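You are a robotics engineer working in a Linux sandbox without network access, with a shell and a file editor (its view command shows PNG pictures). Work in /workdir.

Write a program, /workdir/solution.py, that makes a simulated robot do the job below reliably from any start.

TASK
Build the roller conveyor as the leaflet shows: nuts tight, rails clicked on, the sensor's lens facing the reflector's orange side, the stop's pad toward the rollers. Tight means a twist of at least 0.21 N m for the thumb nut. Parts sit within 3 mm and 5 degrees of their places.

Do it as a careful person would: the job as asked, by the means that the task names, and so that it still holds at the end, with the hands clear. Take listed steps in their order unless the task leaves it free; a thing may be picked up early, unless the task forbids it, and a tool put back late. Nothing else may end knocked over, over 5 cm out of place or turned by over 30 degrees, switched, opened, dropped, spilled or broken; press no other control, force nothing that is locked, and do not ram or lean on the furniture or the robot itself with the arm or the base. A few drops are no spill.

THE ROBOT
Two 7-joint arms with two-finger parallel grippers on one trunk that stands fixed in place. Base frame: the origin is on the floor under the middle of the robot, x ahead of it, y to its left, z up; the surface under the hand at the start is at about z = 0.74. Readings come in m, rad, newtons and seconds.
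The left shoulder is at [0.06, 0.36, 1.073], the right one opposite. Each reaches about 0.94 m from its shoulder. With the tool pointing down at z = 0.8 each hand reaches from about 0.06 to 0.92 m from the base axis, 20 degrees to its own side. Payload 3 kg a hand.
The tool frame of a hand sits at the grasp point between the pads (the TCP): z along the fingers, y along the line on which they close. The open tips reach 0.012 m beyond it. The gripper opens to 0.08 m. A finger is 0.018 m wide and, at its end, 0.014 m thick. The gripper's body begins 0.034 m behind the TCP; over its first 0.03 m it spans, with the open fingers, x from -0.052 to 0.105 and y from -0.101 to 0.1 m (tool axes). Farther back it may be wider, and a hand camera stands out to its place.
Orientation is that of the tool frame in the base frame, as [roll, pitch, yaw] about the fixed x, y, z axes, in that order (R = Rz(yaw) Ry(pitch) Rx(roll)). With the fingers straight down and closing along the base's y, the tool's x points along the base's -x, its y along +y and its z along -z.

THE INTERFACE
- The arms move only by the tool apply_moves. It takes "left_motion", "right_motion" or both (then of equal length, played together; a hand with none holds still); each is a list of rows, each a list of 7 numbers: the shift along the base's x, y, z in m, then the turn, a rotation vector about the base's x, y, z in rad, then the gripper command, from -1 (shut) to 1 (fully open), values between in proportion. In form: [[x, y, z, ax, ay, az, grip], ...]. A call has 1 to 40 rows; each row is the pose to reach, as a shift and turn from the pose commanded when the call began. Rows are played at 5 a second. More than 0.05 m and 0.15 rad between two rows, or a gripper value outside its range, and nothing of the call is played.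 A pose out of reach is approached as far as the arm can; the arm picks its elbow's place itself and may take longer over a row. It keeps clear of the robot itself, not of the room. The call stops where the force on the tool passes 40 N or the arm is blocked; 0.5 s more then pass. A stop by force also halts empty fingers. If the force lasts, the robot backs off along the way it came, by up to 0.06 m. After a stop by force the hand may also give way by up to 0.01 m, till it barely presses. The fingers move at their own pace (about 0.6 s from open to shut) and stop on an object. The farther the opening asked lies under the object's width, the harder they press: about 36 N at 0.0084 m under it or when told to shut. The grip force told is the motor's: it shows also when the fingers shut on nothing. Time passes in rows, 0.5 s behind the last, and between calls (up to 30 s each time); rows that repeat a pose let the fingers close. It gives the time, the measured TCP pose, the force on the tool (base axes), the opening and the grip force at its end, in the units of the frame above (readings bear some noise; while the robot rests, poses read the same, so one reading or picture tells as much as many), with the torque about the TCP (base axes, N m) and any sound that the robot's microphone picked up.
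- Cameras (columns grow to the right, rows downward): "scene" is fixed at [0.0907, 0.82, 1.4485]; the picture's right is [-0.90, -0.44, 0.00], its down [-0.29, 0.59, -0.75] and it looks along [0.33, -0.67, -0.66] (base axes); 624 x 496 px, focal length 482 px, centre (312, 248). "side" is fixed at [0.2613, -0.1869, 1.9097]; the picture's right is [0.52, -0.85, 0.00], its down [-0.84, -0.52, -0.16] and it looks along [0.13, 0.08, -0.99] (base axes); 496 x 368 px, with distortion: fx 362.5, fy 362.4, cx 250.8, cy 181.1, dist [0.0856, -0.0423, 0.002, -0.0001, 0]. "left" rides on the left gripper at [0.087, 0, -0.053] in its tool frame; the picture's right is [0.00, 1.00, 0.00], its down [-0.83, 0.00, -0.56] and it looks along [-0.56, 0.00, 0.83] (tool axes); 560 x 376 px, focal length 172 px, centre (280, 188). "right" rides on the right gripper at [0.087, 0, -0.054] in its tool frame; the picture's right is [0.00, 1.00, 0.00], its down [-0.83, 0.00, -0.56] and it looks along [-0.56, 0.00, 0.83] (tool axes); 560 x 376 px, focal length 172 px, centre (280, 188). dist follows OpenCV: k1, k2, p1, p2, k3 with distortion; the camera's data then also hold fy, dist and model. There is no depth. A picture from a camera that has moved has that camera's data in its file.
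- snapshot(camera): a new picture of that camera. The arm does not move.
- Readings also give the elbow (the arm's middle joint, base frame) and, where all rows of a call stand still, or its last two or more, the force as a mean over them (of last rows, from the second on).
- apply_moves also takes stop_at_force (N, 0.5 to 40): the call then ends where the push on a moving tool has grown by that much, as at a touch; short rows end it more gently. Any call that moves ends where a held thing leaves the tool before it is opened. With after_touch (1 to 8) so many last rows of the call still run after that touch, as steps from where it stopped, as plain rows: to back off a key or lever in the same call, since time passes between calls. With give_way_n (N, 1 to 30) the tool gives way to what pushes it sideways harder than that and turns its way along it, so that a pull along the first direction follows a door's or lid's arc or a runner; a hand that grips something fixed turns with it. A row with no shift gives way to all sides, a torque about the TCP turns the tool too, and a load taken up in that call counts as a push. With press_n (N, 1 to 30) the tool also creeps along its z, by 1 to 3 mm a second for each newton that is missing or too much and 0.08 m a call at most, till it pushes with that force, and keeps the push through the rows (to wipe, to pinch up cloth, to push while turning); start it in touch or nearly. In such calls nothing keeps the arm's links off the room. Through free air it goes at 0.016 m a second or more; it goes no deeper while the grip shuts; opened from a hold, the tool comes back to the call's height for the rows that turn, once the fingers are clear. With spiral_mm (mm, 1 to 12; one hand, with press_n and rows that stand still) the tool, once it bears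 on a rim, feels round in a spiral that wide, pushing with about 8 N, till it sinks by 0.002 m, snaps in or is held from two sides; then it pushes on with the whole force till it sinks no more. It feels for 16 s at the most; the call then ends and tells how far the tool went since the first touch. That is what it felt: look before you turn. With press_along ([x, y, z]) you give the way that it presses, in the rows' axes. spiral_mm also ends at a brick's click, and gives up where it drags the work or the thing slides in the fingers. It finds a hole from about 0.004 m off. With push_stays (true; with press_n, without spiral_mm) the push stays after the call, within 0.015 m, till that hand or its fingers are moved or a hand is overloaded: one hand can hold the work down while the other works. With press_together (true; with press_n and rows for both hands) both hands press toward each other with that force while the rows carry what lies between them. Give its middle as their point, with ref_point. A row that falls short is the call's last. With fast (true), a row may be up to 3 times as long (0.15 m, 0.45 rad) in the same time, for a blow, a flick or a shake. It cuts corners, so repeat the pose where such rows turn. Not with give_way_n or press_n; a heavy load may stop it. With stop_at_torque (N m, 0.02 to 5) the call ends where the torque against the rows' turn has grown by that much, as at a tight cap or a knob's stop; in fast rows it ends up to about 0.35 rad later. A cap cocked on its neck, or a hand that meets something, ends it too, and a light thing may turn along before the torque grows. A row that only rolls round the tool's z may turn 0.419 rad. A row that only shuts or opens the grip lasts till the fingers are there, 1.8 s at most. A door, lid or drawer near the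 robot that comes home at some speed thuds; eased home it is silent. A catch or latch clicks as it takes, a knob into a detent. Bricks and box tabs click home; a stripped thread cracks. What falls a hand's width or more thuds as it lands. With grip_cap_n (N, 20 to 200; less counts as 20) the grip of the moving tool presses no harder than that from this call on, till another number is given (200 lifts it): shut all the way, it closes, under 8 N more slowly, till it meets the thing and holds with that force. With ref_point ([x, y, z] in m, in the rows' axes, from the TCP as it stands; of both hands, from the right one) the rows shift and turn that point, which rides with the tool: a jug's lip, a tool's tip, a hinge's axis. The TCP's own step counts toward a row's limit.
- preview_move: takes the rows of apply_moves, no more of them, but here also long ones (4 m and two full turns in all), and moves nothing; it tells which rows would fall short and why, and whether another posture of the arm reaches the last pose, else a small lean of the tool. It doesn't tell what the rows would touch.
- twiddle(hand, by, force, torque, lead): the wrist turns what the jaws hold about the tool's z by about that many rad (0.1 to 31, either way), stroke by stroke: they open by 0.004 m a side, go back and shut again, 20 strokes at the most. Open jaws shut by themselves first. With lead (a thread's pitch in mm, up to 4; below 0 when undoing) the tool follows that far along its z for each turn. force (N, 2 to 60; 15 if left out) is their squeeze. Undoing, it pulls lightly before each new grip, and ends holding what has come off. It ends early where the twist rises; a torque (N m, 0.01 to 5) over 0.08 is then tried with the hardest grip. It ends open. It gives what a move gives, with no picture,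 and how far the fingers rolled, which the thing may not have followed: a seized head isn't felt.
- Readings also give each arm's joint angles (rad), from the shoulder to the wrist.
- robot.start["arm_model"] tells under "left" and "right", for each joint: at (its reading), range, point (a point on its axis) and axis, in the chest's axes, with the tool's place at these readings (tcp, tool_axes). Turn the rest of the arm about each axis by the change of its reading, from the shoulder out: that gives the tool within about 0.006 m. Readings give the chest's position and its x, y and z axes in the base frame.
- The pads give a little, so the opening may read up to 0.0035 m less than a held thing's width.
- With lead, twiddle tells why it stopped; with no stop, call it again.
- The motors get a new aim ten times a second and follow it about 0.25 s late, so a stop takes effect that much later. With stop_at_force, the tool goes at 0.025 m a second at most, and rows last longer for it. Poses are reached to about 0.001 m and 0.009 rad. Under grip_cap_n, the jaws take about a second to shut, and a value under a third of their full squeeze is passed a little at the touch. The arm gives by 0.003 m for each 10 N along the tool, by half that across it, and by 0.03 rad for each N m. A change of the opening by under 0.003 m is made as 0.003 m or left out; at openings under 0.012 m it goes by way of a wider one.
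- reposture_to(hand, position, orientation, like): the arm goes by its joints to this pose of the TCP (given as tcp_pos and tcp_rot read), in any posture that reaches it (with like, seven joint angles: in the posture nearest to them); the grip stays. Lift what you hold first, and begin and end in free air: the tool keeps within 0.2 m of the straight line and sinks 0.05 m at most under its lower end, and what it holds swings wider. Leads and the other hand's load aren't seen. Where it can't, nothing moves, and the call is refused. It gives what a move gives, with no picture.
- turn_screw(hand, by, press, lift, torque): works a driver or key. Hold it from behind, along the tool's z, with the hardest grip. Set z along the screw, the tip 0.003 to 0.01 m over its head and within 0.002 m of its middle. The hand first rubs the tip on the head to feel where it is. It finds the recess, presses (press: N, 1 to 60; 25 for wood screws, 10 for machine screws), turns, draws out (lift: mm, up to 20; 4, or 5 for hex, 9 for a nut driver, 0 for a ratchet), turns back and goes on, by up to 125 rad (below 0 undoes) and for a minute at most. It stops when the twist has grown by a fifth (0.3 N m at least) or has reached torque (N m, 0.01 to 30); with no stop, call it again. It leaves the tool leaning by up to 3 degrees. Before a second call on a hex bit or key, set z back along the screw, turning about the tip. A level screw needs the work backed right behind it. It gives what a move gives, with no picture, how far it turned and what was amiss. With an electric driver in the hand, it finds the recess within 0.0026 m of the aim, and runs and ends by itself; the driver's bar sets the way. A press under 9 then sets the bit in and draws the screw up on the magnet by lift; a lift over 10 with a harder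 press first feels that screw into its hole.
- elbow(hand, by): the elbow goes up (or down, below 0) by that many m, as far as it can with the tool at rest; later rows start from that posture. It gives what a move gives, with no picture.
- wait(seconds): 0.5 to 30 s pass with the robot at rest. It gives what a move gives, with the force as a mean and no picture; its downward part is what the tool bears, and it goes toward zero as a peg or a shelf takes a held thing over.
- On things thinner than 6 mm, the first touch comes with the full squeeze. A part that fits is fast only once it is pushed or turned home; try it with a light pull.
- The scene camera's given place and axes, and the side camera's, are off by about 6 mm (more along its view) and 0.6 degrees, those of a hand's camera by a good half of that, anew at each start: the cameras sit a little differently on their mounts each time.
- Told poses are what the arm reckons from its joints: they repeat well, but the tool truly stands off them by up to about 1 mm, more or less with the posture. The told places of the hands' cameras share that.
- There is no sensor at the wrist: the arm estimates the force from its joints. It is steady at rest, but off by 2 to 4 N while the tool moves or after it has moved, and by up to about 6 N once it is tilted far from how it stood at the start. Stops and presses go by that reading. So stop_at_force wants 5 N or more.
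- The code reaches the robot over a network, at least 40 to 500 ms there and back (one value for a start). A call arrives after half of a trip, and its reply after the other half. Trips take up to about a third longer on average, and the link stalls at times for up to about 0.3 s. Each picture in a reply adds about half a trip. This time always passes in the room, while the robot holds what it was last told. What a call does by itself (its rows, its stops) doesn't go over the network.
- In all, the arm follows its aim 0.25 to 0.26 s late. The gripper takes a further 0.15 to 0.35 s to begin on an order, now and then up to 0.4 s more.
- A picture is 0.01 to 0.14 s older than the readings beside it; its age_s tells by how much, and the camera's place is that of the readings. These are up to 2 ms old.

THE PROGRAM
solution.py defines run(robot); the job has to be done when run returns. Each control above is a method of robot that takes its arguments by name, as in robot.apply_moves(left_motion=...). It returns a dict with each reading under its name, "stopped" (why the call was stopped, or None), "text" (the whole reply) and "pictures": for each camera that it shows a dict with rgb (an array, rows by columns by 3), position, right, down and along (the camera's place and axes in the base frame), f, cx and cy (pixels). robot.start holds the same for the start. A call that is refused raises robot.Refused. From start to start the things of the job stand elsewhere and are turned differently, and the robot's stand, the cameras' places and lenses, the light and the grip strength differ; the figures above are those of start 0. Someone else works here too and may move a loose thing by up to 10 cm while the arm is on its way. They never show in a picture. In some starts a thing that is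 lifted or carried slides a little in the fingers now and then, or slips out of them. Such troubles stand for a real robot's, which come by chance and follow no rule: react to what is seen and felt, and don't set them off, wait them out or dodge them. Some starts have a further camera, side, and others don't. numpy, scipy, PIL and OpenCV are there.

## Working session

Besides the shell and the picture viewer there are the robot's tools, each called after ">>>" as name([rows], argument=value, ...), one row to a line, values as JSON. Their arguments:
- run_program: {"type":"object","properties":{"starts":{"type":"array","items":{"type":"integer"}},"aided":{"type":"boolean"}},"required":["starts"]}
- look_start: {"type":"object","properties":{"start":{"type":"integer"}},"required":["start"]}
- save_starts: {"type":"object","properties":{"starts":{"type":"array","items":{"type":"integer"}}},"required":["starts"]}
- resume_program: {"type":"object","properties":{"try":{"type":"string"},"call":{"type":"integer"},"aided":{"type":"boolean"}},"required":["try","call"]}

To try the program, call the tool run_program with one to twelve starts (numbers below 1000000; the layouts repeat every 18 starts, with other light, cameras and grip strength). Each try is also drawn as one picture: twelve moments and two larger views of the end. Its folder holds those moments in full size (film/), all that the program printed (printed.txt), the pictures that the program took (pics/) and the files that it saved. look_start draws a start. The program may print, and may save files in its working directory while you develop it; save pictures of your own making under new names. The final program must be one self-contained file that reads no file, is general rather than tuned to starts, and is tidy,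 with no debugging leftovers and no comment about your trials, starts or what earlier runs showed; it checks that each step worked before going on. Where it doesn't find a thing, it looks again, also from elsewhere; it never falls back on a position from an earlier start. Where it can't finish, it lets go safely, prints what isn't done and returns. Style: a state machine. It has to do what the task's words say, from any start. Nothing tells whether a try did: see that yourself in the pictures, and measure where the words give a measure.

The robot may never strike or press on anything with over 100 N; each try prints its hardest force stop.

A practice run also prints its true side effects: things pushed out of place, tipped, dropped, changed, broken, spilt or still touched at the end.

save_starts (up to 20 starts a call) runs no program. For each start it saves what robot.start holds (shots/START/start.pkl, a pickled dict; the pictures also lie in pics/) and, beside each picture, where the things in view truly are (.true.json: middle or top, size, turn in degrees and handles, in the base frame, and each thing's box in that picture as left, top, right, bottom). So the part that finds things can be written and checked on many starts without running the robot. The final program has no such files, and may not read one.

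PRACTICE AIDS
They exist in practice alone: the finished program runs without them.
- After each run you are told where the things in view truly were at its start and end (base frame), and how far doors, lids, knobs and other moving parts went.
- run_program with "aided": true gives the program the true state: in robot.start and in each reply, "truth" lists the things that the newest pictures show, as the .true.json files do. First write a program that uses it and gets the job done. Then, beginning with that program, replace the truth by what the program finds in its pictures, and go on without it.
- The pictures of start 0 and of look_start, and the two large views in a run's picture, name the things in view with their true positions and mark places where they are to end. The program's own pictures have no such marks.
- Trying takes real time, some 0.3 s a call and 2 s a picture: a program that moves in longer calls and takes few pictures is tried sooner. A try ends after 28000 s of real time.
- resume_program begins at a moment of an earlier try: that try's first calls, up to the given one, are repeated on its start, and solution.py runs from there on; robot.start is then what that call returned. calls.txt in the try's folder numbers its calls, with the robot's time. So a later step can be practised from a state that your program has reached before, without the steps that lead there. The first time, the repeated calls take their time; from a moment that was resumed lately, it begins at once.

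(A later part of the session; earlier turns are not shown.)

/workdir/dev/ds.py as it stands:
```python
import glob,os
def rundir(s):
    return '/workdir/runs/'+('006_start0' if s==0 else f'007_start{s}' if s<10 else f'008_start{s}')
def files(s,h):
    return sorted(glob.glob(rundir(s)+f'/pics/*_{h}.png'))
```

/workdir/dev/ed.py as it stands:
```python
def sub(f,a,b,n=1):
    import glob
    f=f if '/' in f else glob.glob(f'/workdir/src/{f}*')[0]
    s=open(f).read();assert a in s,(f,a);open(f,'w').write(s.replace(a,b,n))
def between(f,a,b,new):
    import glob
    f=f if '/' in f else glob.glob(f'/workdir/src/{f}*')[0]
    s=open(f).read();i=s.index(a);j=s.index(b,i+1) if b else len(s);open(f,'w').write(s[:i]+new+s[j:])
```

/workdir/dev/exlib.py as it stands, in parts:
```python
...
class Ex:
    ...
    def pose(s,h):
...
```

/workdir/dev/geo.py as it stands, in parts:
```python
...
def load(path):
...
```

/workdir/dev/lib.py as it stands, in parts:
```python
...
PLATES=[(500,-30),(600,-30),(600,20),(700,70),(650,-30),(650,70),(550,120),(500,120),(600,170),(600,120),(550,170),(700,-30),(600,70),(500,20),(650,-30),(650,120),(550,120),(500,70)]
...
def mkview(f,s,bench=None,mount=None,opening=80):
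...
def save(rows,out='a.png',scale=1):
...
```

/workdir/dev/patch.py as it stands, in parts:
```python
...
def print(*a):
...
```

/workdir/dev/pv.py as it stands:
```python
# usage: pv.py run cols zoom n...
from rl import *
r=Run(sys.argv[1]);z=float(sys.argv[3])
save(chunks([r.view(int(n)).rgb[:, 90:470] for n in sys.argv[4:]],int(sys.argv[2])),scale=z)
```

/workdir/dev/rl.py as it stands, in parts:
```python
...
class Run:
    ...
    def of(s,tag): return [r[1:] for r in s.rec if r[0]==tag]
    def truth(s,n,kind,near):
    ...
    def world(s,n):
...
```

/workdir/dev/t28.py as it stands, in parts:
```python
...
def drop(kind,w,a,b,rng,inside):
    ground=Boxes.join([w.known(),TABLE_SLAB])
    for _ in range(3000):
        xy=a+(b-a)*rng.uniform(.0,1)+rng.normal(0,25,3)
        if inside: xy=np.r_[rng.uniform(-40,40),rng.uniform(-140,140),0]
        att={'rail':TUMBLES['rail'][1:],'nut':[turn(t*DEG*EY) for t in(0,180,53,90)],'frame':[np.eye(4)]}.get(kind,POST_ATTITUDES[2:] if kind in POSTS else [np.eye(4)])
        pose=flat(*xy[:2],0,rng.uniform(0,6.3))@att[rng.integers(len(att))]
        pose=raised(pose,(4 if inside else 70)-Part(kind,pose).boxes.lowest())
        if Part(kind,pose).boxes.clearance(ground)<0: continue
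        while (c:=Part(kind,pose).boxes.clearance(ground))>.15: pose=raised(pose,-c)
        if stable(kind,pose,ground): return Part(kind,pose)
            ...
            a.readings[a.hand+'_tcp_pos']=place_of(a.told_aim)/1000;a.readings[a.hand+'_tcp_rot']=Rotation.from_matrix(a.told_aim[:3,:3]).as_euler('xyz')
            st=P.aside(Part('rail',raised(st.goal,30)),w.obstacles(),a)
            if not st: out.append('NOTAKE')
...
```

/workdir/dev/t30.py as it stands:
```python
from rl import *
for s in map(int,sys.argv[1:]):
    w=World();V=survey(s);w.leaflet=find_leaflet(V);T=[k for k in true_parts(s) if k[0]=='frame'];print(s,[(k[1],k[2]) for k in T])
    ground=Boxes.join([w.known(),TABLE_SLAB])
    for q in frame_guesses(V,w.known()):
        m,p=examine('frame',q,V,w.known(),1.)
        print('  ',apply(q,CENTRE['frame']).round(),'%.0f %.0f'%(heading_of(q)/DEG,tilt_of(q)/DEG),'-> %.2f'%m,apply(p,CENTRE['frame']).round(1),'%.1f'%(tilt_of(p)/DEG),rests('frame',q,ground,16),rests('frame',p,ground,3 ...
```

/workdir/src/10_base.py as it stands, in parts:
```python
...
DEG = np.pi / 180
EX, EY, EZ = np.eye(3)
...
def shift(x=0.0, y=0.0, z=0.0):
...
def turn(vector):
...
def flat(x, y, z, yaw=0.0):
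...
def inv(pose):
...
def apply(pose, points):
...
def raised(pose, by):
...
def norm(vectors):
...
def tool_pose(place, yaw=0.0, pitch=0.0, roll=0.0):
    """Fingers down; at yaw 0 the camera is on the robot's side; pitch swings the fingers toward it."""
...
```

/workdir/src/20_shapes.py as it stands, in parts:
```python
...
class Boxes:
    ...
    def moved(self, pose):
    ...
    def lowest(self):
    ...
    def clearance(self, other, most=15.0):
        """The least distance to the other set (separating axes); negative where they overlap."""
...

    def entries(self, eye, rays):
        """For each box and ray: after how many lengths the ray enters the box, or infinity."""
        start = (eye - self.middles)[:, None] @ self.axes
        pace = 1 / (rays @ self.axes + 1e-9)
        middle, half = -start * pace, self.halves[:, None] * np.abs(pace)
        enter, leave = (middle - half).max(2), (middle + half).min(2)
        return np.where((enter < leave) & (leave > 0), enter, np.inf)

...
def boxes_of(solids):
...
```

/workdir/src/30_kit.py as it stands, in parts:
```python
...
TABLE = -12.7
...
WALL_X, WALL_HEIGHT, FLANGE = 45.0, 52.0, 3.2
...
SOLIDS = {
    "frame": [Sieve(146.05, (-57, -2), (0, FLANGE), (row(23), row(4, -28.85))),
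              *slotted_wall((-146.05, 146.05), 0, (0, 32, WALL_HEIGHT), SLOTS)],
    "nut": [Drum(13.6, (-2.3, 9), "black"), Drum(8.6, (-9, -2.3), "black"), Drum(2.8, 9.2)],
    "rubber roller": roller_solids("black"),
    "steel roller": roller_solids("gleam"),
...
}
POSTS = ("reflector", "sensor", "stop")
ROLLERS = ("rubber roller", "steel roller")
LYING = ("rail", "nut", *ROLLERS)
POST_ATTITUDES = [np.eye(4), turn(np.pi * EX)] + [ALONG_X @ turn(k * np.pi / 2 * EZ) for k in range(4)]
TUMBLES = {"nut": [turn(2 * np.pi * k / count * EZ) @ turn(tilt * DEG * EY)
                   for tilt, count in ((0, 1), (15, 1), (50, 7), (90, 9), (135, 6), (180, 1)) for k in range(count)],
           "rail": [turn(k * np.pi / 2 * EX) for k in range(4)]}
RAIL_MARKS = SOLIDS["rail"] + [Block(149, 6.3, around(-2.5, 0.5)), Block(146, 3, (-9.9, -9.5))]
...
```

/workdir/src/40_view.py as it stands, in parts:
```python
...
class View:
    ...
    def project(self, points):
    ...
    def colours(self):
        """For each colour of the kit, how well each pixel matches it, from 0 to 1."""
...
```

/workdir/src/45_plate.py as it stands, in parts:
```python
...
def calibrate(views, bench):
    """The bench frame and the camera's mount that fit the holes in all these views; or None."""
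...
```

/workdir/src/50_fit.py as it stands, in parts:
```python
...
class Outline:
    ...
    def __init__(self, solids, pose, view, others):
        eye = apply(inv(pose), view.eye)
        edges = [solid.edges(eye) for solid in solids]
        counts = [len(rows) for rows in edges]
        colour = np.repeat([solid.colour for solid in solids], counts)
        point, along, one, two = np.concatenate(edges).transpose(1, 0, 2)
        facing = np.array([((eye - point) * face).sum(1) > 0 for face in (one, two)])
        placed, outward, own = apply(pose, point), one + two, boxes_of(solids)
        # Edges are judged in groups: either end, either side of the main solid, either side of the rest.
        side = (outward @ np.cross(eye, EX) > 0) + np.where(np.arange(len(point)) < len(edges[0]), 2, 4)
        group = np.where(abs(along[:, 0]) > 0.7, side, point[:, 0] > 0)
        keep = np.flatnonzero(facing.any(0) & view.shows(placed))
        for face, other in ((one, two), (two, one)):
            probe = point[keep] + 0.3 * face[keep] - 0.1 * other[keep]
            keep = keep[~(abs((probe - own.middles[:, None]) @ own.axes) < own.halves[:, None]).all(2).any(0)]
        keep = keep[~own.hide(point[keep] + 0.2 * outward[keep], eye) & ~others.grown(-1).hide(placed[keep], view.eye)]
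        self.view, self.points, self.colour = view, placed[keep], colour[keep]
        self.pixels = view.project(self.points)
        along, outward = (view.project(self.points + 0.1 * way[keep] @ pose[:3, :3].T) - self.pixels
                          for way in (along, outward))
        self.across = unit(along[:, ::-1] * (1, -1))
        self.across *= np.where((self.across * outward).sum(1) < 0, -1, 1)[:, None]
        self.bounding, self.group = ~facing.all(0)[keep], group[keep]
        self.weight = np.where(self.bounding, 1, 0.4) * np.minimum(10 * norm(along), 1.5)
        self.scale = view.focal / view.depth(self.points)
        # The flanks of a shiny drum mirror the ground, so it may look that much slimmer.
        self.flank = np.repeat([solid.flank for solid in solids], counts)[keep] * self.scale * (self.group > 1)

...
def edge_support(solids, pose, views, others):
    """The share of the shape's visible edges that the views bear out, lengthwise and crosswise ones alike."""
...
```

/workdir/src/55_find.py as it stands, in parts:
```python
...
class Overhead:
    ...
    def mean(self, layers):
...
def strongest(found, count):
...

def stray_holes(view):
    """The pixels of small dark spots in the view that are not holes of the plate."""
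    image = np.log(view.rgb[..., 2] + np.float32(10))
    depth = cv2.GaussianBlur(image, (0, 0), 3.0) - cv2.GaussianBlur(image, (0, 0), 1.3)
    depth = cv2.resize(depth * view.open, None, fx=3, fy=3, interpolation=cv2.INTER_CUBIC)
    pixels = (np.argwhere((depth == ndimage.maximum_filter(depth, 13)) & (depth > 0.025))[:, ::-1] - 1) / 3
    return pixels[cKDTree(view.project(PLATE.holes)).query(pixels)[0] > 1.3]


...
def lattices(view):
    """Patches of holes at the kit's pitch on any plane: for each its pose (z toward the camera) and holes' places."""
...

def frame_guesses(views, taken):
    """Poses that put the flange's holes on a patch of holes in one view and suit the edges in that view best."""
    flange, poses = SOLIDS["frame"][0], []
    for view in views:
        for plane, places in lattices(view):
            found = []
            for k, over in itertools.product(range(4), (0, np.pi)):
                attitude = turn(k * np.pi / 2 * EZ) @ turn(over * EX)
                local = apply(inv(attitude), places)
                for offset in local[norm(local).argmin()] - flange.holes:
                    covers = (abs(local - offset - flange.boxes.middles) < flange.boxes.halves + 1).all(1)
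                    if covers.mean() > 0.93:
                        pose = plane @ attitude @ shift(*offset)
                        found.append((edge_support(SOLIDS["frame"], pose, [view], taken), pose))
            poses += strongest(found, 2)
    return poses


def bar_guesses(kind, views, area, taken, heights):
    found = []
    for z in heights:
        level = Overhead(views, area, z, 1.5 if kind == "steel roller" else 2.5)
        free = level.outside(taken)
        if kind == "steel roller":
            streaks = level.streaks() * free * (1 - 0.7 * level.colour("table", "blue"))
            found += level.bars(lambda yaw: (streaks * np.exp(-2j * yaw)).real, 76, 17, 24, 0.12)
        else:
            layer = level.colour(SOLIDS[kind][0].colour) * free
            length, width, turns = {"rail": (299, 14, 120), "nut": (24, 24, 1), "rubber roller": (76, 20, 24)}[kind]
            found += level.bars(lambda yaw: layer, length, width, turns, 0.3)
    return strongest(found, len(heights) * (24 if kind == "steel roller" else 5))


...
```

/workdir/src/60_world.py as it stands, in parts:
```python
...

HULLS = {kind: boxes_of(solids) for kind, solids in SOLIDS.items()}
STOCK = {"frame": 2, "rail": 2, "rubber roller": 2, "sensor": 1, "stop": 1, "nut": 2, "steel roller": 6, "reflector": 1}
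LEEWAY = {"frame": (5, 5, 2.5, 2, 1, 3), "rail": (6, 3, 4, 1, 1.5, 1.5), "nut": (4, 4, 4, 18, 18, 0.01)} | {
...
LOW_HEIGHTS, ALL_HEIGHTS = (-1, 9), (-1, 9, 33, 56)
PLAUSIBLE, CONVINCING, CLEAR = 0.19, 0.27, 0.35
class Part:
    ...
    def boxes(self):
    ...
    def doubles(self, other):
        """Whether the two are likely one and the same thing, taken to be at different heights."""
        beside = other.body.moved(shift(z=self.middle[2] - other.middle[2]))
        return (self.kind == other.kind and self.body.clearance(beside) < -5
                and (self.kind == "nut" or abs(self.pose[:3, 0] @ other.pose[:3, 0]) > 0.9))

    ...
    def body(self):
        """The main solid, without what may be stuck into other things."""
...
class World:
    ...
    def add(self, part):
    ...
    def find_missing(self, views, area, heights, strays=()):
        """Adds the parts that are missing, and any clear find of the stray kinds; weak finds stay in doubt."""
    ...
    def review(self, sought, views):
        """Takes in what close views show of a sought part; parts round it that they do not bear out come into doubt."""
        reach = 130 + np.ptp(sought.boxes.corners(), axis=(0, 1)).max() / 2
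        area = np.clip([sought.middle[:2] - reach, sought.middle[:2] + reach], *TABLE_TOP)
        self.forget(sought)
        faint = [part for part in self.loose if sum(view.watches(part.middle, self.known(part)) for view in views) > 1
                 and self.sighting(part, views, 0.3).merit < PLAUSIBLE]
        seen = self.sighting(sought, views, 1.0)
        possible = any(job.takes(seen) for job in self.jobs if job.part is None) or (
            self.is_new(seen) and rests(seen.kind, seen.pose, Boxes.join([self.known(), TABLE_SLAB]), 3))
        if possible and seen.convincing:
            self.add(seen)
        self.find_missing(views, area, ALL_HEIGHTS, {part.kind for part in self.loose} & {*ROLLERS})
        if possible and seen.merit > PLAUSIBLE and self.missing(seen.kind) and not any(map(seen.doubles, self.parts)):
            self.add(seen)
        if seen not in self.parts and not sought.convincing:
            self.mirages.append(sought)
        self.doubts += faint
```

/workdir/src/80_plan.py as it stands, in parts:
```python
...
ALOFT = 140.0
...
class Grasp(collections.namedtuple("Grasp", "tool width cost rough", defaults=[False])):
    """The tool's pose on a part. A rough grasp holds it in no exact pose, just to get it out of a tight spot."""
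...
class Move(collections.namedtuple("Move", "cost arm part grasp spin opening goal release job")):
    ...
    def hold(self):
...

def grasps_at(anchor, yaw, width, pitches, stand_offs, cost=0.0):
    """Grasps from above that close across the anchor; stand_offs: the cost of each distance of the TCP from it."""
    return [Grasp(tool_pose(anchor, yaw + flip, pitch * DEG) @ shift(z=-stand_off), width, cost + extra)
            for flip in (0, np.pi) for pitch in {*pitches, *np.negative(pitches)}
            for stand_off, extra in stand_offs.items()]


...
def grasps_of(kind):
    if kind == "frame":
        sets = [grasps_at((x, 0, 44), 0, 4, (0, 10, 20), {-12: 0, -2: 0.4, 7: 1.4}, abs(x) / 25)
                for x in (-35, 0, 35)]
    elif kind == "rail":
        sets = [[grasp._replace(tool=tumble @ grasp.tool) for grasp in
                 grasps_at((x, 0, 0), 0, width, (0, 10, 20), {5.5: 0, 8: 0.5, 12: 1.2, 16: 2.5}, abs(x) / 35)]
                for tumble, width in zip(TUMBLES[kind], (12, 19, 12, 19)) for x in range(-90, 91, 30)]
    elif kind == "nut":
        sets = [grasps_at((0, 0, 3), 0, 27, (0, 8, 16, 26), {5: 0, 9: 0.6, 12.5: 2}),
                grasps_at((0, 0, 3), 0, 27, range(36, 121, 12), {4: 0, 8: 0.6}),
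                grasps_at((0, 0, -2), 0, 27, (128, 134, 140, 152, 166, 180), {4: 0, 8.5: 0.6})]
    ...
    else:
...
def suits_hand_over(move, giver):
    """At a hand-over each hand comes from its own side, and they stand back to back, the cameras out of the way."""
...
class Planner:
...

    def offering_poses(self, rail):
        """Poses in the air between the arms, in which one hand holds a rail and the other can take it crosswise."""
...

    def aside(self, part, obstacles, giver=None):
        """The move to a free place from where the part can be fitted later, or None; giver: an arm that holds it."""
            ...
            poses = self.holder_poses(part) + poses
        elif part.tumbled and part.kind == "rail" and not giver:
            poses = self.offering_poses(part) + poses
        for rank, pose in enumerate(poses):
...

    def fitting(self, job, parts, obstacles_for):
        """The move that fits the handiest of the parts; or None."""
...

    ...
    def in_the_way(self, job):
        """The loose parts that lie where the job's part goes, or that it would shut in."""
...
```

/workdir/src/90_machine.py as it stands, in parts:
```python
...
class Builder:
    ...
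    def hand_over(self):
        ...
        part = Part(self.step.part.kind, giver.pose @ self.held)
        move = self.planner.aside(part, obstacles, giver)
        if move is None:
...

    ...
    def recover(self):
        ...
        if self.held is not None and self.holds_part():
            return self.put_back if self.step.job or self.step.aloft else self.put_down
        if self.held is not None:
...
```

```bash
cd /workdir/dev && python3 - <<'E'
from ed import *
between('55','def frame_guesses','def bar_guesses','''def frame_guesses(views, taken):
    """Poses that put the flange's holes on a patch of holes in one view and suit the edges in that view best."""
    flange, poses = SOLIDS["frame"][0], []
    attitudes = [turn(k * np.pi / 2 * EZ) @ turn(over * EX) for k in range(4) for over in (0, np.pi)]
    for view in views:
        for plane, places in lattices(view):
            ways = [shift(*places[norm(places).argmin()]) @ attitude @ shift(*-hole)
                    for attitude in attitudes for hole in flange.holes]
            counts = np.array([flange.boxes.hold(apply(inv(way), places), 1).sum() for way in ways])
            ways = [plane @ way for way, count in zip(ways, counts) if count > max(16, 0.93 * counts.max())]
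            poses += strongest([(edge_support(SOLIDS["frame"], way, [view], taken), way) for way in ways
                                if HULLS["frame"].moved(way).lowest() > TABLE - 16], 2)
    return poses


''')
sub('20','''    def entries(self''','''    def hold(self, points, margin=0.0):
        """Which of the points lie inside a box."""
        return (abs((points - self.middles[:, None]) @ self.axes) < self.halves[:, None] + margin).all(2).any(0)

    def entries(self''')
sub('50','''            probe = point[keep] + 0.3 * face[keep] - 0.1 * other[keep]
            keep = keep[~(abs((probe - own.middles[:, None]) @ own.axes) < own.halves[:, None]).all(2).any(0)]
''','''            keep = keep[~own.hold(point[keep] + 0.3 * face[keep] - 0.1 * other[keep])]
''')
sub('60','''HULLS = {kind: boxes_of(solids) for kind, solids in SOLIDS.items()}
''','')
sub('30','''POSTS = (''','''HULLS = {kind: boxes_of(solids) for kind, solids in SOLIDS.items()}
POSTS = (''')
E
python3 t30.py 1 | head -30; (python3 t29.py s > /tmp/o1 2>&1 & python3 t29.py r > /tmp/o2 2>&1; wait; cat /tmp/o1 /tmp/o2)
```

```text
1 [(array([ 40. , 276. ,  13.3]), -172.0), (array([  8. , 409. ,  13.3]), 4.0)]
   [  8. 406.  15.] 5 1 -> 0.54 [  7.8 409.1  13.2] 1.2 True True
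   [ 20. 407.  15.] 5 1 -> 0.26 [ 20.6 409.9  13.2] 1.1 True True
   [  7. 410.  12.] 4 0 -> 0.54 [  7.8 409.1  13.2] 0.7 True True
   [ -5. 409.  12.] 4 0 -> 0.26 [ -4.8 408.3  13.2] 0.5 True True
   [  7. 410.  12.] 3 1 -> 0.54 [  7.8 409.1  13.2] 1.0 True True
   [ 45. 412.  12.] 3 1 -> 0.29 [ 45.7 411.5  13.3] 0.9 True True
   [ 41. 277.  13.] -172 1 -> 0.49 [ 40.3 276.1  13.7] 0.6 True True
   [ 28. 275.  13.] -172 1 -> 0.16 [ 27.9 274.4  13.7] 0.7 True True
   [  8. 409.  13.] 3 0 -> 0.54 [  7.8 409.1  13.2] 0.7 True True
   [ -5. 408.  13.] 3 0 -> 0.26 [ -4.7 408.3  13.3] 0.4 True True
   [ 40. 276.  13.] -172 0 -> 0.49 [ 40.3 276.1  13.7] 0.0 True True
   [ 15. 272.  13.] -172 0 -> 0.23 [ 15.1 272.8  13.6] 0.2 True True
   [  7. 409.  14.] 3 5 -> 0.54 [  7.8 409.1  13.2] 1.2 True True
   [ -5. 408.  13.] 3 5 -> 0.26 [ -4.8 408.3  13.2] 1.1 True True
   [ 42. 271.   9.] -172 2 -> 0.22 [ 40.2 274.3   9.8] 1.9 True False
   [-33. 260.   6.] -172 2 -> 0.12 [-35.4 262.1   8.9] 2.6 True False
   [  8. 408.  13.] 4 1 -> 0.54 [  7.8 409.1  13.2] 1.2 True True
   [ -5. 407.  13.] 4 1 -> 0.26 [ -4.8 408.3  13.2] 1.1 True True
   [  8. 410.  13.] 4 1 -> 0.54 [  7.8 409.1  13.2] 0.9 True True
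   [-17. 408.  12.] 4 1 -> 0.30 [-17.6 407.5  13.1] 0.8 True True
   [ 40. 277.  14.] -172 1 -> 0.49 [ 40.3 276.1  13.7] 0.4 True True
   [ 53. 279.  14.] -172 1 -> 0.16 [ 53.  277.8  13.7] 0.6 True True
   [  8. 410.  13.] 3 1 -> 0.54 [  7.8 409.1  13.2] 1.2 True True
   [-55. 406.  12.] 3 1 -> 0.34 [-55.5 405.1  13.1] 1.2 True True
   [ 39. 292.  13.] -173 4 -> 0.05 [ 38.5 290.5  13.2] 3.3 True True
   [ 39. 295.  13.] 7 4 -> 0.06 [ 38.1 293.1  13.1] 3.0 True True
   [  8. 410.  13.] 4 1 -> 0.54 [  7.8 409.1  13.2] 1.2 True True
   [-55. 406.  12.] 4 1 -> 0.34 [-55.5 405.1  13.1] 1.2 True True
   [  8. 406.  14.] 3 0 -> 0.54 [  7.8 409.1  13.2] 1.0 True True
0 | 11s | 0.51 t0.4 e1.0 | 0.50 t0.8 e0.5
1 | 11s | 0.54 t1.2 e0.3 | 0.49 t0.4 e0.5
2 | 13s | 0.48 t0.4 e1.2 | 0.47 t0.6 e1.1
3 | 10s | 0.49 t0.4 e0.7 | 0.47 t0.0 e0.5
4 | 9s | 0.46 t0.9 e0.8 | 0.42 t0.6 e0.2
5 | 10s | 0.52 t0.5 e0.7 | 0.52 t0.5 e0.5
6 | 11s | 0.52 t0.3 e0.5 | 0.48 t0.6 e0.5
7 | 8s | 0.52 t0.8 e1.0 | 0.51 t0.3 e0.7
8 | 9s | 0.51 t0.6 e0.6 | 0.49 t0.8 e0.3
9 | 10s | 0.48 t0.0 e0.1 | 0.47 t0.0 e0.2
10 | 12s | 0.45 t0.2 e0.4 | 0.40 t1.1 e0.6
11 | 12s | 0.41 t0.0 e0.7 | 0.41 t0.7 e0.5
12 | 13s | 0.51 t0.6 e0.8 | 0.49 t1.0 e0.1
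13 | 10s | 0.49 t0.7 e1.2 | 0.46 t0.9 e0.6 | 0.22 t0.5 e63.0
14 | 12s | 0.44 t1.4 e0.6 | 0.40 t0.6 e1.0 | 0.39 t1.3 e2.3
15 | 14s | 0.50 t0.1 e0.7 | 0.44 t0.7 e0.5
16 | 13s | 0.50 t1.0 e1.6 | 0.45 t1.0 e1.6 | 0.25 t0.9 e62.2
17 | 11s | 0.49 t0.7 e0.6 | 0.48 t0.3 e0.2
106 | 3 | 5s | 0.47 t0.9 e2.0 | 0.47 t21.1 e1.2 | 0.23 t1.3 e38.5
112 | 3 | 5s | 0.48 t21.1 e2.0 | 0.44 t1.1 e1.9
118 | 3 | 5s | 0.51 t21.0 e1.5 | 0.44 t0.6 e2.0
134 | 3 | 6s | 0.43 t0.7 e2.0 | 0.41 t58.8 e1.8
140 | 3 | 4s | 0.45 t58.9 e1.0
146 | 3 | 3s | 0.47 t58.5 e1.2 | 0.27 t58.7 e25.4
152 | 7 | 8s | 0.42 t0.3 e2.3 | 0.35 t57.8 e36.7
166 | 3 | 4s | 0.48 t58.7 e0.9 | 0.37 t59.1 e113.1 | 0.37 t59.1 e113.0 | 0.36 t58.7 e12.8
172 | 3 | 4s | 0.52 t58.6 e37.1
188 | 3 | 4s | 0.47 t58.7 e0.8
194 | 3 | 3s | 0.46 t58.5 e63.7
212 | 3 | 3s | 0.45 t58.7 e0.9 | 0.34 t58.9 e63.0
218 | 3 | 4s | 0.43 t58.3 e0.8
224 | 7 | 8s | 0.46 t0.4 e2.4 | 0.33 t57.6 e1.3 | 0.20 t0.3 e61.2
224 | 14 | 13s | 0.46 t0.4 e2.4 | 0.35 t57.8 e0.9 | 0.20 t0.3 e61.2
266 | 3 | 5s | 0.47 t15.1 e0.5 | 0.27 t89.4 e0.7
272 | 3 | 5s | 0.46 t15.1 e0.6 | 0.28 t89.8 e0.7
278 | 3 | 4s | 0.45 t14.8 e0.3 | 0.27 t89.9 e0.7 | 0.21 t94.5 e46.1
284 | 3 | 5s | 0.41 t14.7 e1.5 | 0.19 t89.2 e49.6
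290 | 3 | 4s | 0.29 t96.0 e51.5 | 0.28 t95.2 e45.6
296 | 3 | 3s | 0.41 t14.6 e0.8 | 0.22 t94.6 e48.1 | 0.22 t93.9 e47.3
302 | 3 | 7s | 0.38 t14.7 e0.8 | 0.25 t94.4 e49.3 | 0.19 t14.7 e12.4
308 | 7 | 8s | 0.44 t14.8 e0.7
308 | 14 | 17s | 0.42 t14.8 e0.6 | 0.26 t88.7 e0.6
346 | 3 | 5s | 0.43 t15.0 e1.1 | 0.27 t89.3 e0.7
352 | 3 | 5s | 0.46 t14.8 e1.2 | 0.26 t89.9 e0.9 | 0.25 t93.3 e45.4
358 | 3 | 5s | 0.45 t15.0 e1.2 | 0.29 t89.5 e0.8
```

```bash
cd /workdir/dev && python3 - <<'E'
from ed import *
sub('55','''                                if HULLS["frame"].moved(way).lowest() > TABLE - 16], 2)
    return poses
''','''                                if HULLS["frame"].moved(way).lowest() > TABLE - 16], 4)
    return poses
''')
sub('55','''def stray_holes''','''def distinct(poses, apart):
    """The poses without those that put everything within a hand's width about where an earlier one does."""
    marks = [apply(pose, 80 * np.eye(4, 3)) for pose in poses]
    return [pose for k, pose in enumerate(poses) if all(norm(marks[k] - earlier).max() > apart for earlier in marks[:k])]


def stray_holes''')
sub('55','''TABLE - 16], 4)
    return poses''','''TABLE - 16], 4)
    return distinct(poses, 3)''')
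sub('60','''self.body.clearance(beside) < -5
''','''self.body.clearance(beside) < -min(5, 1.5 * beside.halves.min())
''')
E
(python3 t29.py s > /tmp/o1 2>&1 & python3 t29.py r > /tmp/o2 2>&1; wait; cat /tmp/o1 /tmp/o2 | awk '{printf "%s ;; ", $0} NR%2==0{print ""}'); cat t_cal2.py
```

```text
0 | 12s | 0.51 t0.4 e1.0 | 0.50 t0.9 e0.5 ;; 1 | 12s | 0.54 t1.2 e0.3 | 0.49 t0.6 e0.5 ;; 
2 | 15s | 0.48 t0.4 e1.2 | 0.47 t0.9 e1.0 ;; 3 | 11s | 0.49 t0.4 e0.7 | 0.47 t0.6 e0.5 ;; 
4 | 10s | 0.46 t0.5 e0.8 | 0.42 t0.6 e0.2 ;; 5 | 13s | 0.52 t0.5 e0.7 | 0.52 t0.5 e0.5 ;; 
6 | 12s | 0.52 t0.3 e0.5 | 0.48 t0.6 e0.5 ;; 7 | 9s | 0.52 t0.8 e1.0 | 0.51 t0.7 e0.7 ;; 
8 | 9s | 0.51 t0.6 e0.6 | 0.49 t0.8 e0.3 ;; 9 | 12s | 0.48 t0.1 e0.1 | 0.47 t0.0 e0.2 ;; 
10 | 14s | 0.45 t0.5 e0.4 | 0.40 t1.1 e0.6 ;; 11 | 13s | 0.41 t0.0 e0.7 | 0.41 t0.7 e0.5 ;; 
12 | 12s | 0.51 t0.8 e0.8 | 0.49 t0.4 e0.1 ;; 13 | 11s | 0.49 t0.6 e1.2 | 0.46 t0.9 e0.6 ;; 
14 | 14s | 0.44 t1.4 e0.6 | 0.40 t0.6 e1.0 ;; 15 | 13s | 0.50 t0.1 e0.7 | 0.44 t0.6 e0.5 ;; 
16 | 13s | 0.50 t0.7 e1.6 | 0.45 t1.0 e1.6 ;; 17 | 12s | 0.49 t0.4 e0.6 | 0.48 t0.3 e0.2 ;; 
106 | 3 | 6s | 0.47 t1.1 e1.9 | 0.47 t21.0 e1.2 ;; 112 | 3 | 6s | 0.48 t21.1 e2.0 | 0.44 t1.1 e1.9 ;; 
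118 | 3 | 6s | 0.51 t21.0 e1.5 | 0.44 t0.6 e2.0 ;; 134 | 3 | 7s | 0.43 t0.7 e2.0 | 0.41 t58.8 e1.8 ;; 
140 | 3 | 5s | 0.45 t58.9 e1.0 | 0.24 t0.0 e65.6 ;; 146 | 3 | 4s | 0.47 t58.5 e1.2 | 0.30 t58.8 e63.5 ;; 
152 | 7 | 11s | 0.42 t0.3 e2.3 | 0.35 t57.8 e36.7 ;; 166 | 3 | 5s | 0.48 t58.7 e0.9 | 0.37 t59.1 e113.1 ;; 
172 | 3 | 5s | 0.52 t58.6 e37.1 ;; 188 | 3 | 5s | 0.47 t58.7 e0.8 ;; 
194 | 3 | 4s | 0.52 t58.6 e37.1 ;; 212 | 3 | 4s | 0.45 t58.7 e0.9 | 0.34 t58.9 e63.0 ;; 
218 | 3 | 5s | 0.43 t58.3 e0.8 ;; 224 | 7 | 11s | 0.46 t0.8 e2.6 | 0.33 t57.6 e1.3 ;; 
224 | 14 | 16s | 0.46 t0.8 e2.6 | 0.35 t57.8 e0.9 ;; 266 | 3 | 5s | 0.47 t15.1 e0.5 | 0.27 t89.5 e0.7 ;; 
272 | 3 | 5s | 0.46 t15.1 e0.6 | 0.28 t89.8 e0.7 ;; 278 | 3 | 5s | 0.45 t14.8 e0.3 | 0.27 t93.7 e46.5 | 0.20 t94.8 e45.7 ;; 
284 | 3 | 5s | 0.41 t14.7 e1.5 | 0.27 t14.5 e38.3 | 0.26 t95.7 e47.6 | 0.14 t89.6 e15.6 ;; 290 | 3 | 4s | 0.29 t96.0 e51.5 | 0.28 t95.2 e45.6 ;; 
296 | 3 | 3s | 0.41 t14.6 e0.8 | 0.22 t94.6 e48.1 ;; 302 | 3 | 7s | 0.38 t14.7 e0.8 | 0.25 t94.4 e49.3 ;; 
308 | 7 | 8s | 0.44 t14.8 e0.7 ;; 308 | 14 | 18s | 0.42 t14.8 e0.6 | 0.26 t88.7 e0.7 ;; 
346 | 3 | 5s | 0.43 t15.0 e1.1 | 0.27 t89.0 e0.8 ;; 352 | 3 | 5s | 0.46 t14.8 e1.2 | 0.29 t97.2 e47.2 ;; 
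358 | 3 | 6s | 0.45 t15.0 e1.2 | 0.29 t89.5 e0.8 ;; from lib import *
out=pickle.load(open('cal.pkl','rb'))
for s,h in ((3,'right'),(11,'left'),(11,'right')):
    B=shift(*PLATES[s],752.7)
    V=[mkview(f,s,B,np.eye(4)) for f in files(s,h)[1:8]]
    print([None if (n:=number_holes(v)) is None else len(n[0]) for v in V])
    c=calibrate(V,B);print(s,h,c and (c[0][:3,3],c[1][:3,3]))
    if c: out[s,h]=c
    if s==3: ims=[v.rgb for v in V[:4]]
pickle.dump(out,open('cal.pkl','wb'))
save(chunks(ims+[loadpic(files(11,h)[0])['rgb'] for h in HANDS],3))
```

```bash
cd /workdir/dev && cat > t31.py <<'E'
from lib import *
out=pickle.load(open('cal.pkl','rb'))
for s,h in ((0,'right'),(3,'left'),(8,'right')):
    B=shift(PLATES[s][0]+4,PLATES[s][1]-7,752.7)
    V=[mkview(f,s,B,np.eye(4)) for f in files(s,h)[1:5]]
    c=calibrate(V,B);print(s,h,c and (c[0][:3,3]-out[s,h][0][:3,3],c[1][:3,3]-out[s,h][1][:3,3]))
E
python3 t31.py; python3 pv.py 019_6 3 1 172 173 174 290 291 292 2>&1 | tail -1;  python3 - <<'E'
from rl import *
r=Run('019_6')
print([ns for ns,*_ in r.of('find') if ns[0] in (172,290)])
E
```

```text
0 right (array([ 0.04, -0.04,  0.24]), array([ 0.  ,  0.28, -0.21]))
3 left (array([ 0.06,  0.16, -0.45]), array([-0.25, -0.3 ,  0.38]))
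8 right (array([ 0.2 , -0.22, -0.34]), array([ 0.45, -0.22,  0.31]))
KeyError: 173
[[172, 174, 176], [290, 292, 294]]
```

```bash
cd /workdir/dev && python3 pv.py 019_6 3 1 172 174 176 290 292 294
```

```text
(no output)
```

View /workdir/v/a.png

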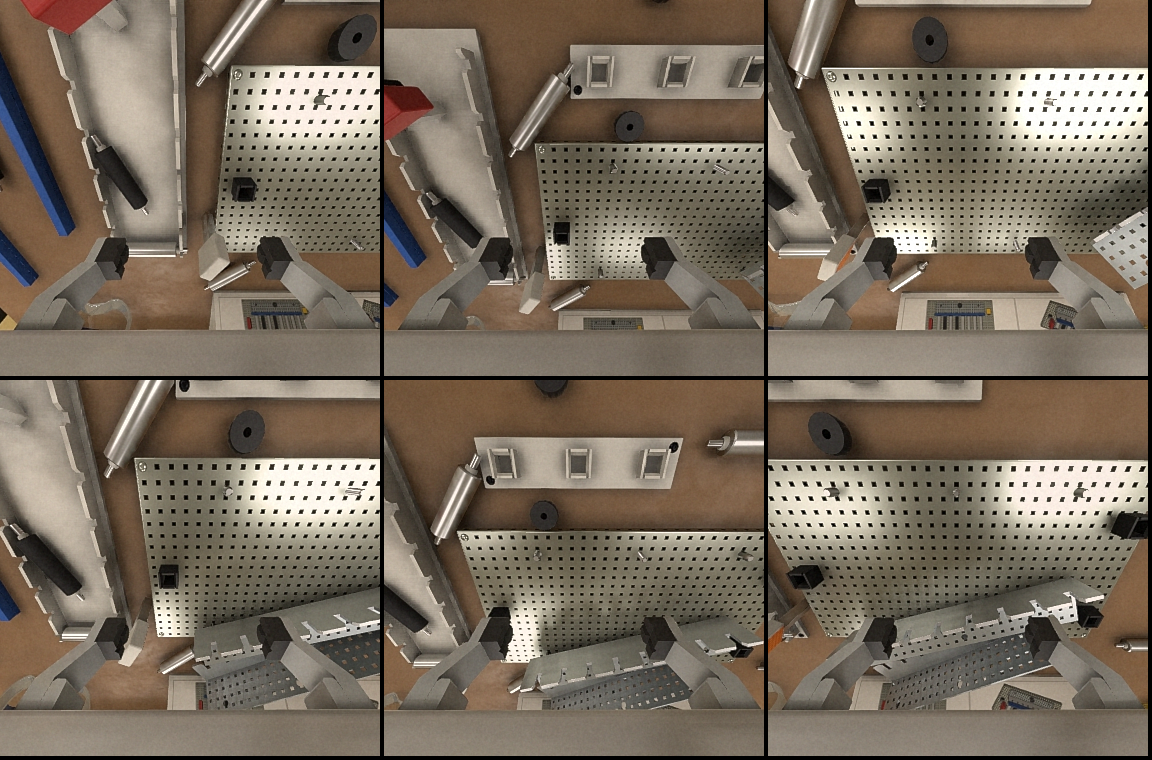

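```bash
cd /workdir/dev && python3 - <<'E'
from ed import *
sub('30','''POST_ATTITUDES = [''','''QUARTER_TURNS = [turn(k * np.pi / 2 * EX) for k in range(4)]
POST_ATTITUDES = [''')
sub('30','''"rail": [turn(k * np.pi / 2 * EX) for k in range(4)]}''','''"rail": QUARTER_TURNS}''')
sub('80','''def grasps_at(anchor, yaw, width, pitches, stand_offs, cost=0.0):
    """Grasps from above that close across the anchor; stand_offs: the cost of each distance of the TCP from it."""
    return [Grasp(tool_pose(anchor, yaw + flip, pitch * DEG) @ shift(z=-stand_off), width, cost + extra)''','''def grasps_at(anchor, yaw, width, pitches, stand_offs, cost=0.0, frame=np.eye(4)):
    """Grasps from above that close across the anchor; stand_offs: the cost of each distance of the TCP from it."""
    return [Grasp(frame @ tool_pose(anchor, yaw + flip, pitch * DEG) @ shift(z=-stand_off), width, cost + extra)''')
between('80','''        sets = [grasps_at((x, 0, 44)''','''    elif kind == "nut":''','''        stand_offs, flange_up = {-12: 0, -2: 0.4, 7: 1.4}, shift(z=FLANGE / 2) @ QUARTER_TURNS[1]
        sets = [grasps_at((x, 0, 44), 0, 4, (0, 10, 20), stand_offs, abs(x) / 25) for x in (-35, 0, 35)]
        sets += [grasps_at((x, 0, 49), 0, FLANGE, (0, 10, 20), stand_offs, 1.5, flange_up) for x in (-45, 45)]
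    elif kind == "rail":
        sets = [grasps_at((x, 0, 0), 0, width, (0, 10, 20), {5.5: 0, 8: 0.5, 12: 1.2, 16: 2.5}, abs(x) / 35, side_up)
                for side_up, width in zip(QUARTER_TURNS, (12, 19, 12, 19)) for x in range(-90, 91, 30)]
''')
between('80','''    def offering_poses''','''    def aside''','''    def offering_poses(self):
        """Poses in the air between the arms, in which one hand holds a long part and the other can take it crosswise."""
        x, y, _ = np.mean([arm.shoulder for arm in self.arms], 0)
        return [flat(x + 410, y, ALOFT, yaw) @ turn(np.pi / 4 * EX) @ roll for yaw in (0, np.pi) for roll in QUARTER_TURNS]

''')
sub('80','''part.kind == "rail" and not giver:
            poses = self.offering_poses(part) + poses''','''part.kind in ("rail", "frame") and not giver:
            poses = self.offering_poses() + poses''')
between('60','''        if possible and seen.convincing:''','''        if possible and seen.merit > PLAUSIBLE''','''        # A frame looks much the same when it is shifted by some holes, so its place is sought afresh.
        if possible and seen.convincing and seen.kind != "frame":
            self.add(seen)
        count = len(self.parts)
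        self.find_missing(views, area, ALL_HEIGHTS, {part.kind for part in self.loose} & {*ROLLERS})
        faint += [part for part in self.parts[count:] if norm((part.middle - sought.middle)[:2]) > 90]
''')
sub('/workdir/dev/t28.py',"'frame':[np.eye(4)]","'frame':[np.eye(4)]+[turn(-np.pi/2*EX)]*3")
sub('/workdir/dev/t28.py',"Part('rail',raised","Part(st.part.kind,raised")
E
(timeout 500 python3 t28.py frame 0 12 > /tmp/o1 2>&1 & timeout 500 python3 t28.py rail 0 8 > /tmp/o2 2>&1; wait; cat /tmp/o1 /tmp/o2)
```

```text
0 14s near frame [-57 341  18] h-30 t90: L^fra5 NOTAKE F F F F DEAD
1 10s far frame [54 79 46] h-88 t90: L*ste6 L^fra4 NOTAKE Lfra0
2 6s near frame [-34 215  34] h-97 t90: R^fra5 L*fra5 Lfra0
3 11s near frame [ 25 381  18] h-23 t90: L^fra5 NOTAKE F F F F DEAD
4 3s near frame [-18 393  18] h-87 t90: L^fra5 R*fra5 Rfra1
5 9s near frame [-50 182  46] h97 t90: L^fra5 NOTAKE F F F F DEAD
6 6s far frame [26  2 31] h112 t90: R^fra5 L*fra5 Lfra0
7 20s near frame [ 69 446  18] h109 t90: L^fra5 NOTAKE F F F F DEAD
8 7s near frame [-79  -4  46] h141 t90: R^fra5 L*fra5 Lfra0
9 11s far frame [-1 84 31] h-73 t90: R^fra5 L*fra5 Lfra0
10 12s near frame [-62 296  18] h49 t90: L^fra5 NOTAKE F F F F DEAD
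11 3s far frame [-24 422  -7] h133 t0: Lfra1
0 21s near rail [   6 -307   21] h-30 t180: R^rai4 L*rai6 L^rai5 R*rai5 Rrai0
1 16s far rail [ 48 -54  61] h152 t180: L^rai4 R*rai6 Rrai1
2 14s near rail [ -51 -233   18] h-10 t90: R^rai4 L*rai5 Lrai0
3 7s near rail [  -9 -338   18] h156 t90: R^rai4 L*rai5 Lrai0
4 15s near rail [ -46 -138   58] h-34 t90: R^rai4 L*rai5 Lrai0
5 32s near rail [-41 -84  73] h-178 t180: L^rai4 R*rai6 R^rai5 L*rai5 Lrai0
6 16s far rail [  53 -104   58] h-53 t90: R^rai5 L*rai4 Lrai0
7 16s near rail [ -60 -323   18] h0 t90: R^rai4 L*rai5 Lrai0
```

```bash
cd /workdir/dev && sed -e 's/if not st: out.append(.NOTAKE.)/if not st:\n                out.append("NOTAKE");pp=Part("frame",raised(g0,30));print(g0.round(2));ob=w.obstacles();tp=P.table_poses(pp);print(len(tp),[len(P.moves(pp,q,ob,slack=6)) for q in tp]);mv=max((P.moves(pp,q,ob,slack=6) for q in tp),key=len);[print(m.arm.hand,"%.1f"%m.cost,m.grasp,(inv(a.pose)@m.pick)[0].round(2),m.pick[1,2].round(2)) for m in mv[:40:3]];sys.exit()/; s/st=P.aside(Part/g0=st.goal;st=P.aside(Part/' t28.py > /tmp/t28b.py; cp /tmp/t28b.py t28b.py; python3 t28b.py frame 0 1 -v; rm t28b.py
```

```text
near frame | frame ASIDE left [-96 364  26] yaw-30 lean0 17 -> [ 15  55 167] yaw180 lean44 cost 4.7
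[[ -1.    -0.    -0.   -30.05]
 [  0.    -0.71  -0.71  29.84]
 [  0.    -0.71   0.71 140.  ]
 [  0.     0.     0.     1.  ]]
8 [70, 72, 72, 72, 72, 72, 72, 72]
left 2.8 36 [ -1.   0.   0. -45.] 0.71
left 3.1 24 [  1.   0.  -0. -45.] 0.71
left 3.3 27 [  0.98   0.     0.17 -42.92] 0.7
left 3.5 25 [  1.   0.  -0. -45.] 0.71
left 4.1 43 [ -0.94   0.    -0.34 -45.68] 0.66
left 4.2 60 [ -1.   0.   0. -80.] 0.71
left 4.4 47 [ -0.98   0.     0.17 -46.22] 0.7
left 4.5 41 [ -0.98   0.    -0.17 -43.78] 0.7
left 4.5 26 [  1.   0.  -0. -45.] 0.71
left 4.6 61 [ -1.   0.   0. -80.] 0.71
left 4.7 3 [ 0.98  0.    0.17 -7.92] 0.7
left 4.8 51 [  0.98   0.     0.17 -77.92] 0.7
left 4.9 70 [ -0.98   0.     0.17 -79.65] 0.7
left 4.9 49 [  1.   0.  -0. -80.] 0.71
```

```bash
cd /workdir/dev && python3 - <<'E'
from ed import *
sub('80','''    def fitting(self, job, parts''','''    def take_over(self, part, giver, job):
        """The move by which the other arm takes a part from the giver and fits it, or else sets it aside; or None."""
        obstacles = self.world.obstacles()
        due = job.kind == part.kind and job.part is None and not any(self.in_the_way(job))
        moves = self.moves(part, job.seat, obstacles, job, slack=6) if due else []
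        return next((move for move in moves if suits_hand_over(move, giver)), None) or self.aside(part, obstacles, giver)

    def fitting(self, job, parts''')
sub('90','''        move = self.planner.aside(part, obstacles, giver)''','''        move = self.planner.take_over(part, giver, self.job)''')
sub('90','''            return self.put_back if self.step.job or self.step.aloft else self.put_down''','''            from_ground = self.step.part.pose[2, 3] < ALOFT
            return self.put_back if from_ground and (self.step.job or self.step.aloft) else self.put_down''')
sub('/workdir/dev/t28.py',"st=P.aside(Part(st.part.kind,raised(st.goal,30)),w.obstacles(),a)","st=P.take_over(Part(st.part.kind,raised(st.goal,30)),a,job2)")
E
(timeout 500 python3 t28.py frame 0 12 > /tmp/o1 2>&1 & timeout 500 python3 t28.py rail 0 5 > /tmp/o2 2>&1; wait; cat /tmp/o1 /tmp/o2); python3 - <<'E'
from rl import *
r=Run('019_4')
print([ns for ns,*_ in r.of('find') if len(ns)<4])
E
```

```text
0 7s near frame [-57 341  18] h-30 t90: L^fra5 Rfra5
1 11s far frame [54 79 46] h-88 t90: L*ste6 L^fra4 NOTAKE Lfra0
2 6s near frame [-34 215  34] h-97 t90: R^fra5 Lfra5
3 5s near frame [ 25 381  18] h-23 t90: L^fra5 Rfra5
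4 3s near frame [-18 393  18] h-87 t90: L^fra5 Rfra5
5 10s near frame [-50 182  46] h97 t90: L^fra5 NOTAKE F F F F DEAD
6 7s far frame [26  2 31] h112 t90: R^fra5 Lfra5
7 23s near frame [ 69 446  18] h109 t90: L^fra5 NOTAKE F F F F DEAD
8 10s near frame [-79  -4  46] h141 t90: R^fra5 L*fra5 Lfra0
9 16s far frame [-1 84 31] h-73 t90: R^fra5 L*fra5 Lfra0
10 14s near frame [-62 296  18] h49 t90: L^fra5 NOTAKE F F F F DEAD
11 3s far frame [-24 422  -7] h133 t0: Lfra1
0 20s near rail [   6 -307   21] h-30 t180: R^rai4 L*rai6 L^rai5 Rrai5
1 15s far rail [ 48 -54  61] h152 t180: L^rai4 R*rai6 Rrai1
2 12s near rail [ -51 -233   18] h-10 t90: R^rai4 Lrai5
3 5s near rail [  -9 -338   18] h156 t90: R^rai4 Lrai5
4 14s near rail [ -46 -138   58] h-34 t90: R^rai4 Lrai5
[[49, 51, 53], [55, 57, 59], [67, 69, 71], [105, 107, 109], [137, 139, 141], [157, 159, 161], [192, 194, 196], [242, 244, 246]]
```

```bash
cd /workdir/dev && cat > t32.py <<'E'
from rl import *
r=Run('019_4')
V=[r.view(n) for n in (105,107,109)]
t=r.truth(105,'reflector',np.zeros(3));print(t)
ims=[]
for v in V:
    u=v.project(t[0]).astype(int);l,tp=np.clip(u-50,0,(460,276));c=lambda im:im[tp:tp+100,l:l+100]
    ims.append([c(v.rgb)]+[c(v.colours[k])*255 for k in('white','plain','orange')])
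save(ims,scale=2.5)
E
python3 t32.py
```

```text
(array([-123. ,  180. ,   29.3]), -81.0, 0)
```

View /workdir/v/a.png

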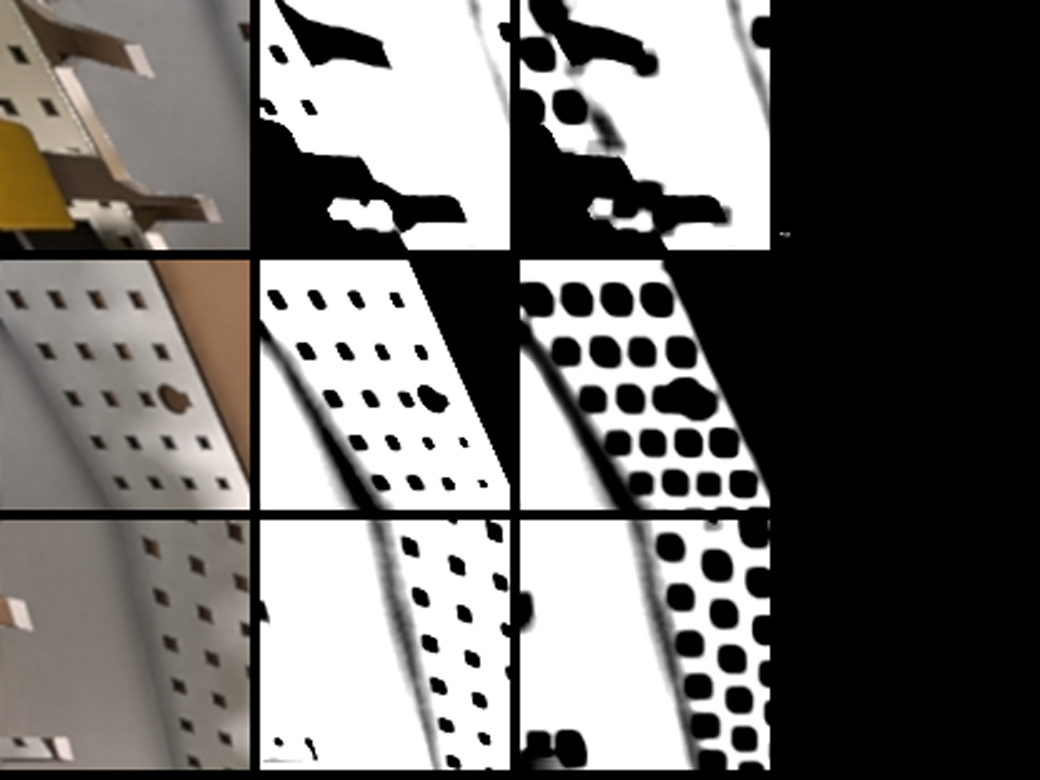

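```bash
cd /workdir/dev && sed -i 's/105,107,109/137,139,141/; s/truth(105/truth(139/' t32.py && python3 t32.py
```

```text
(array([ 42. , 166. ,  24.3]), 0.0, 99)
```

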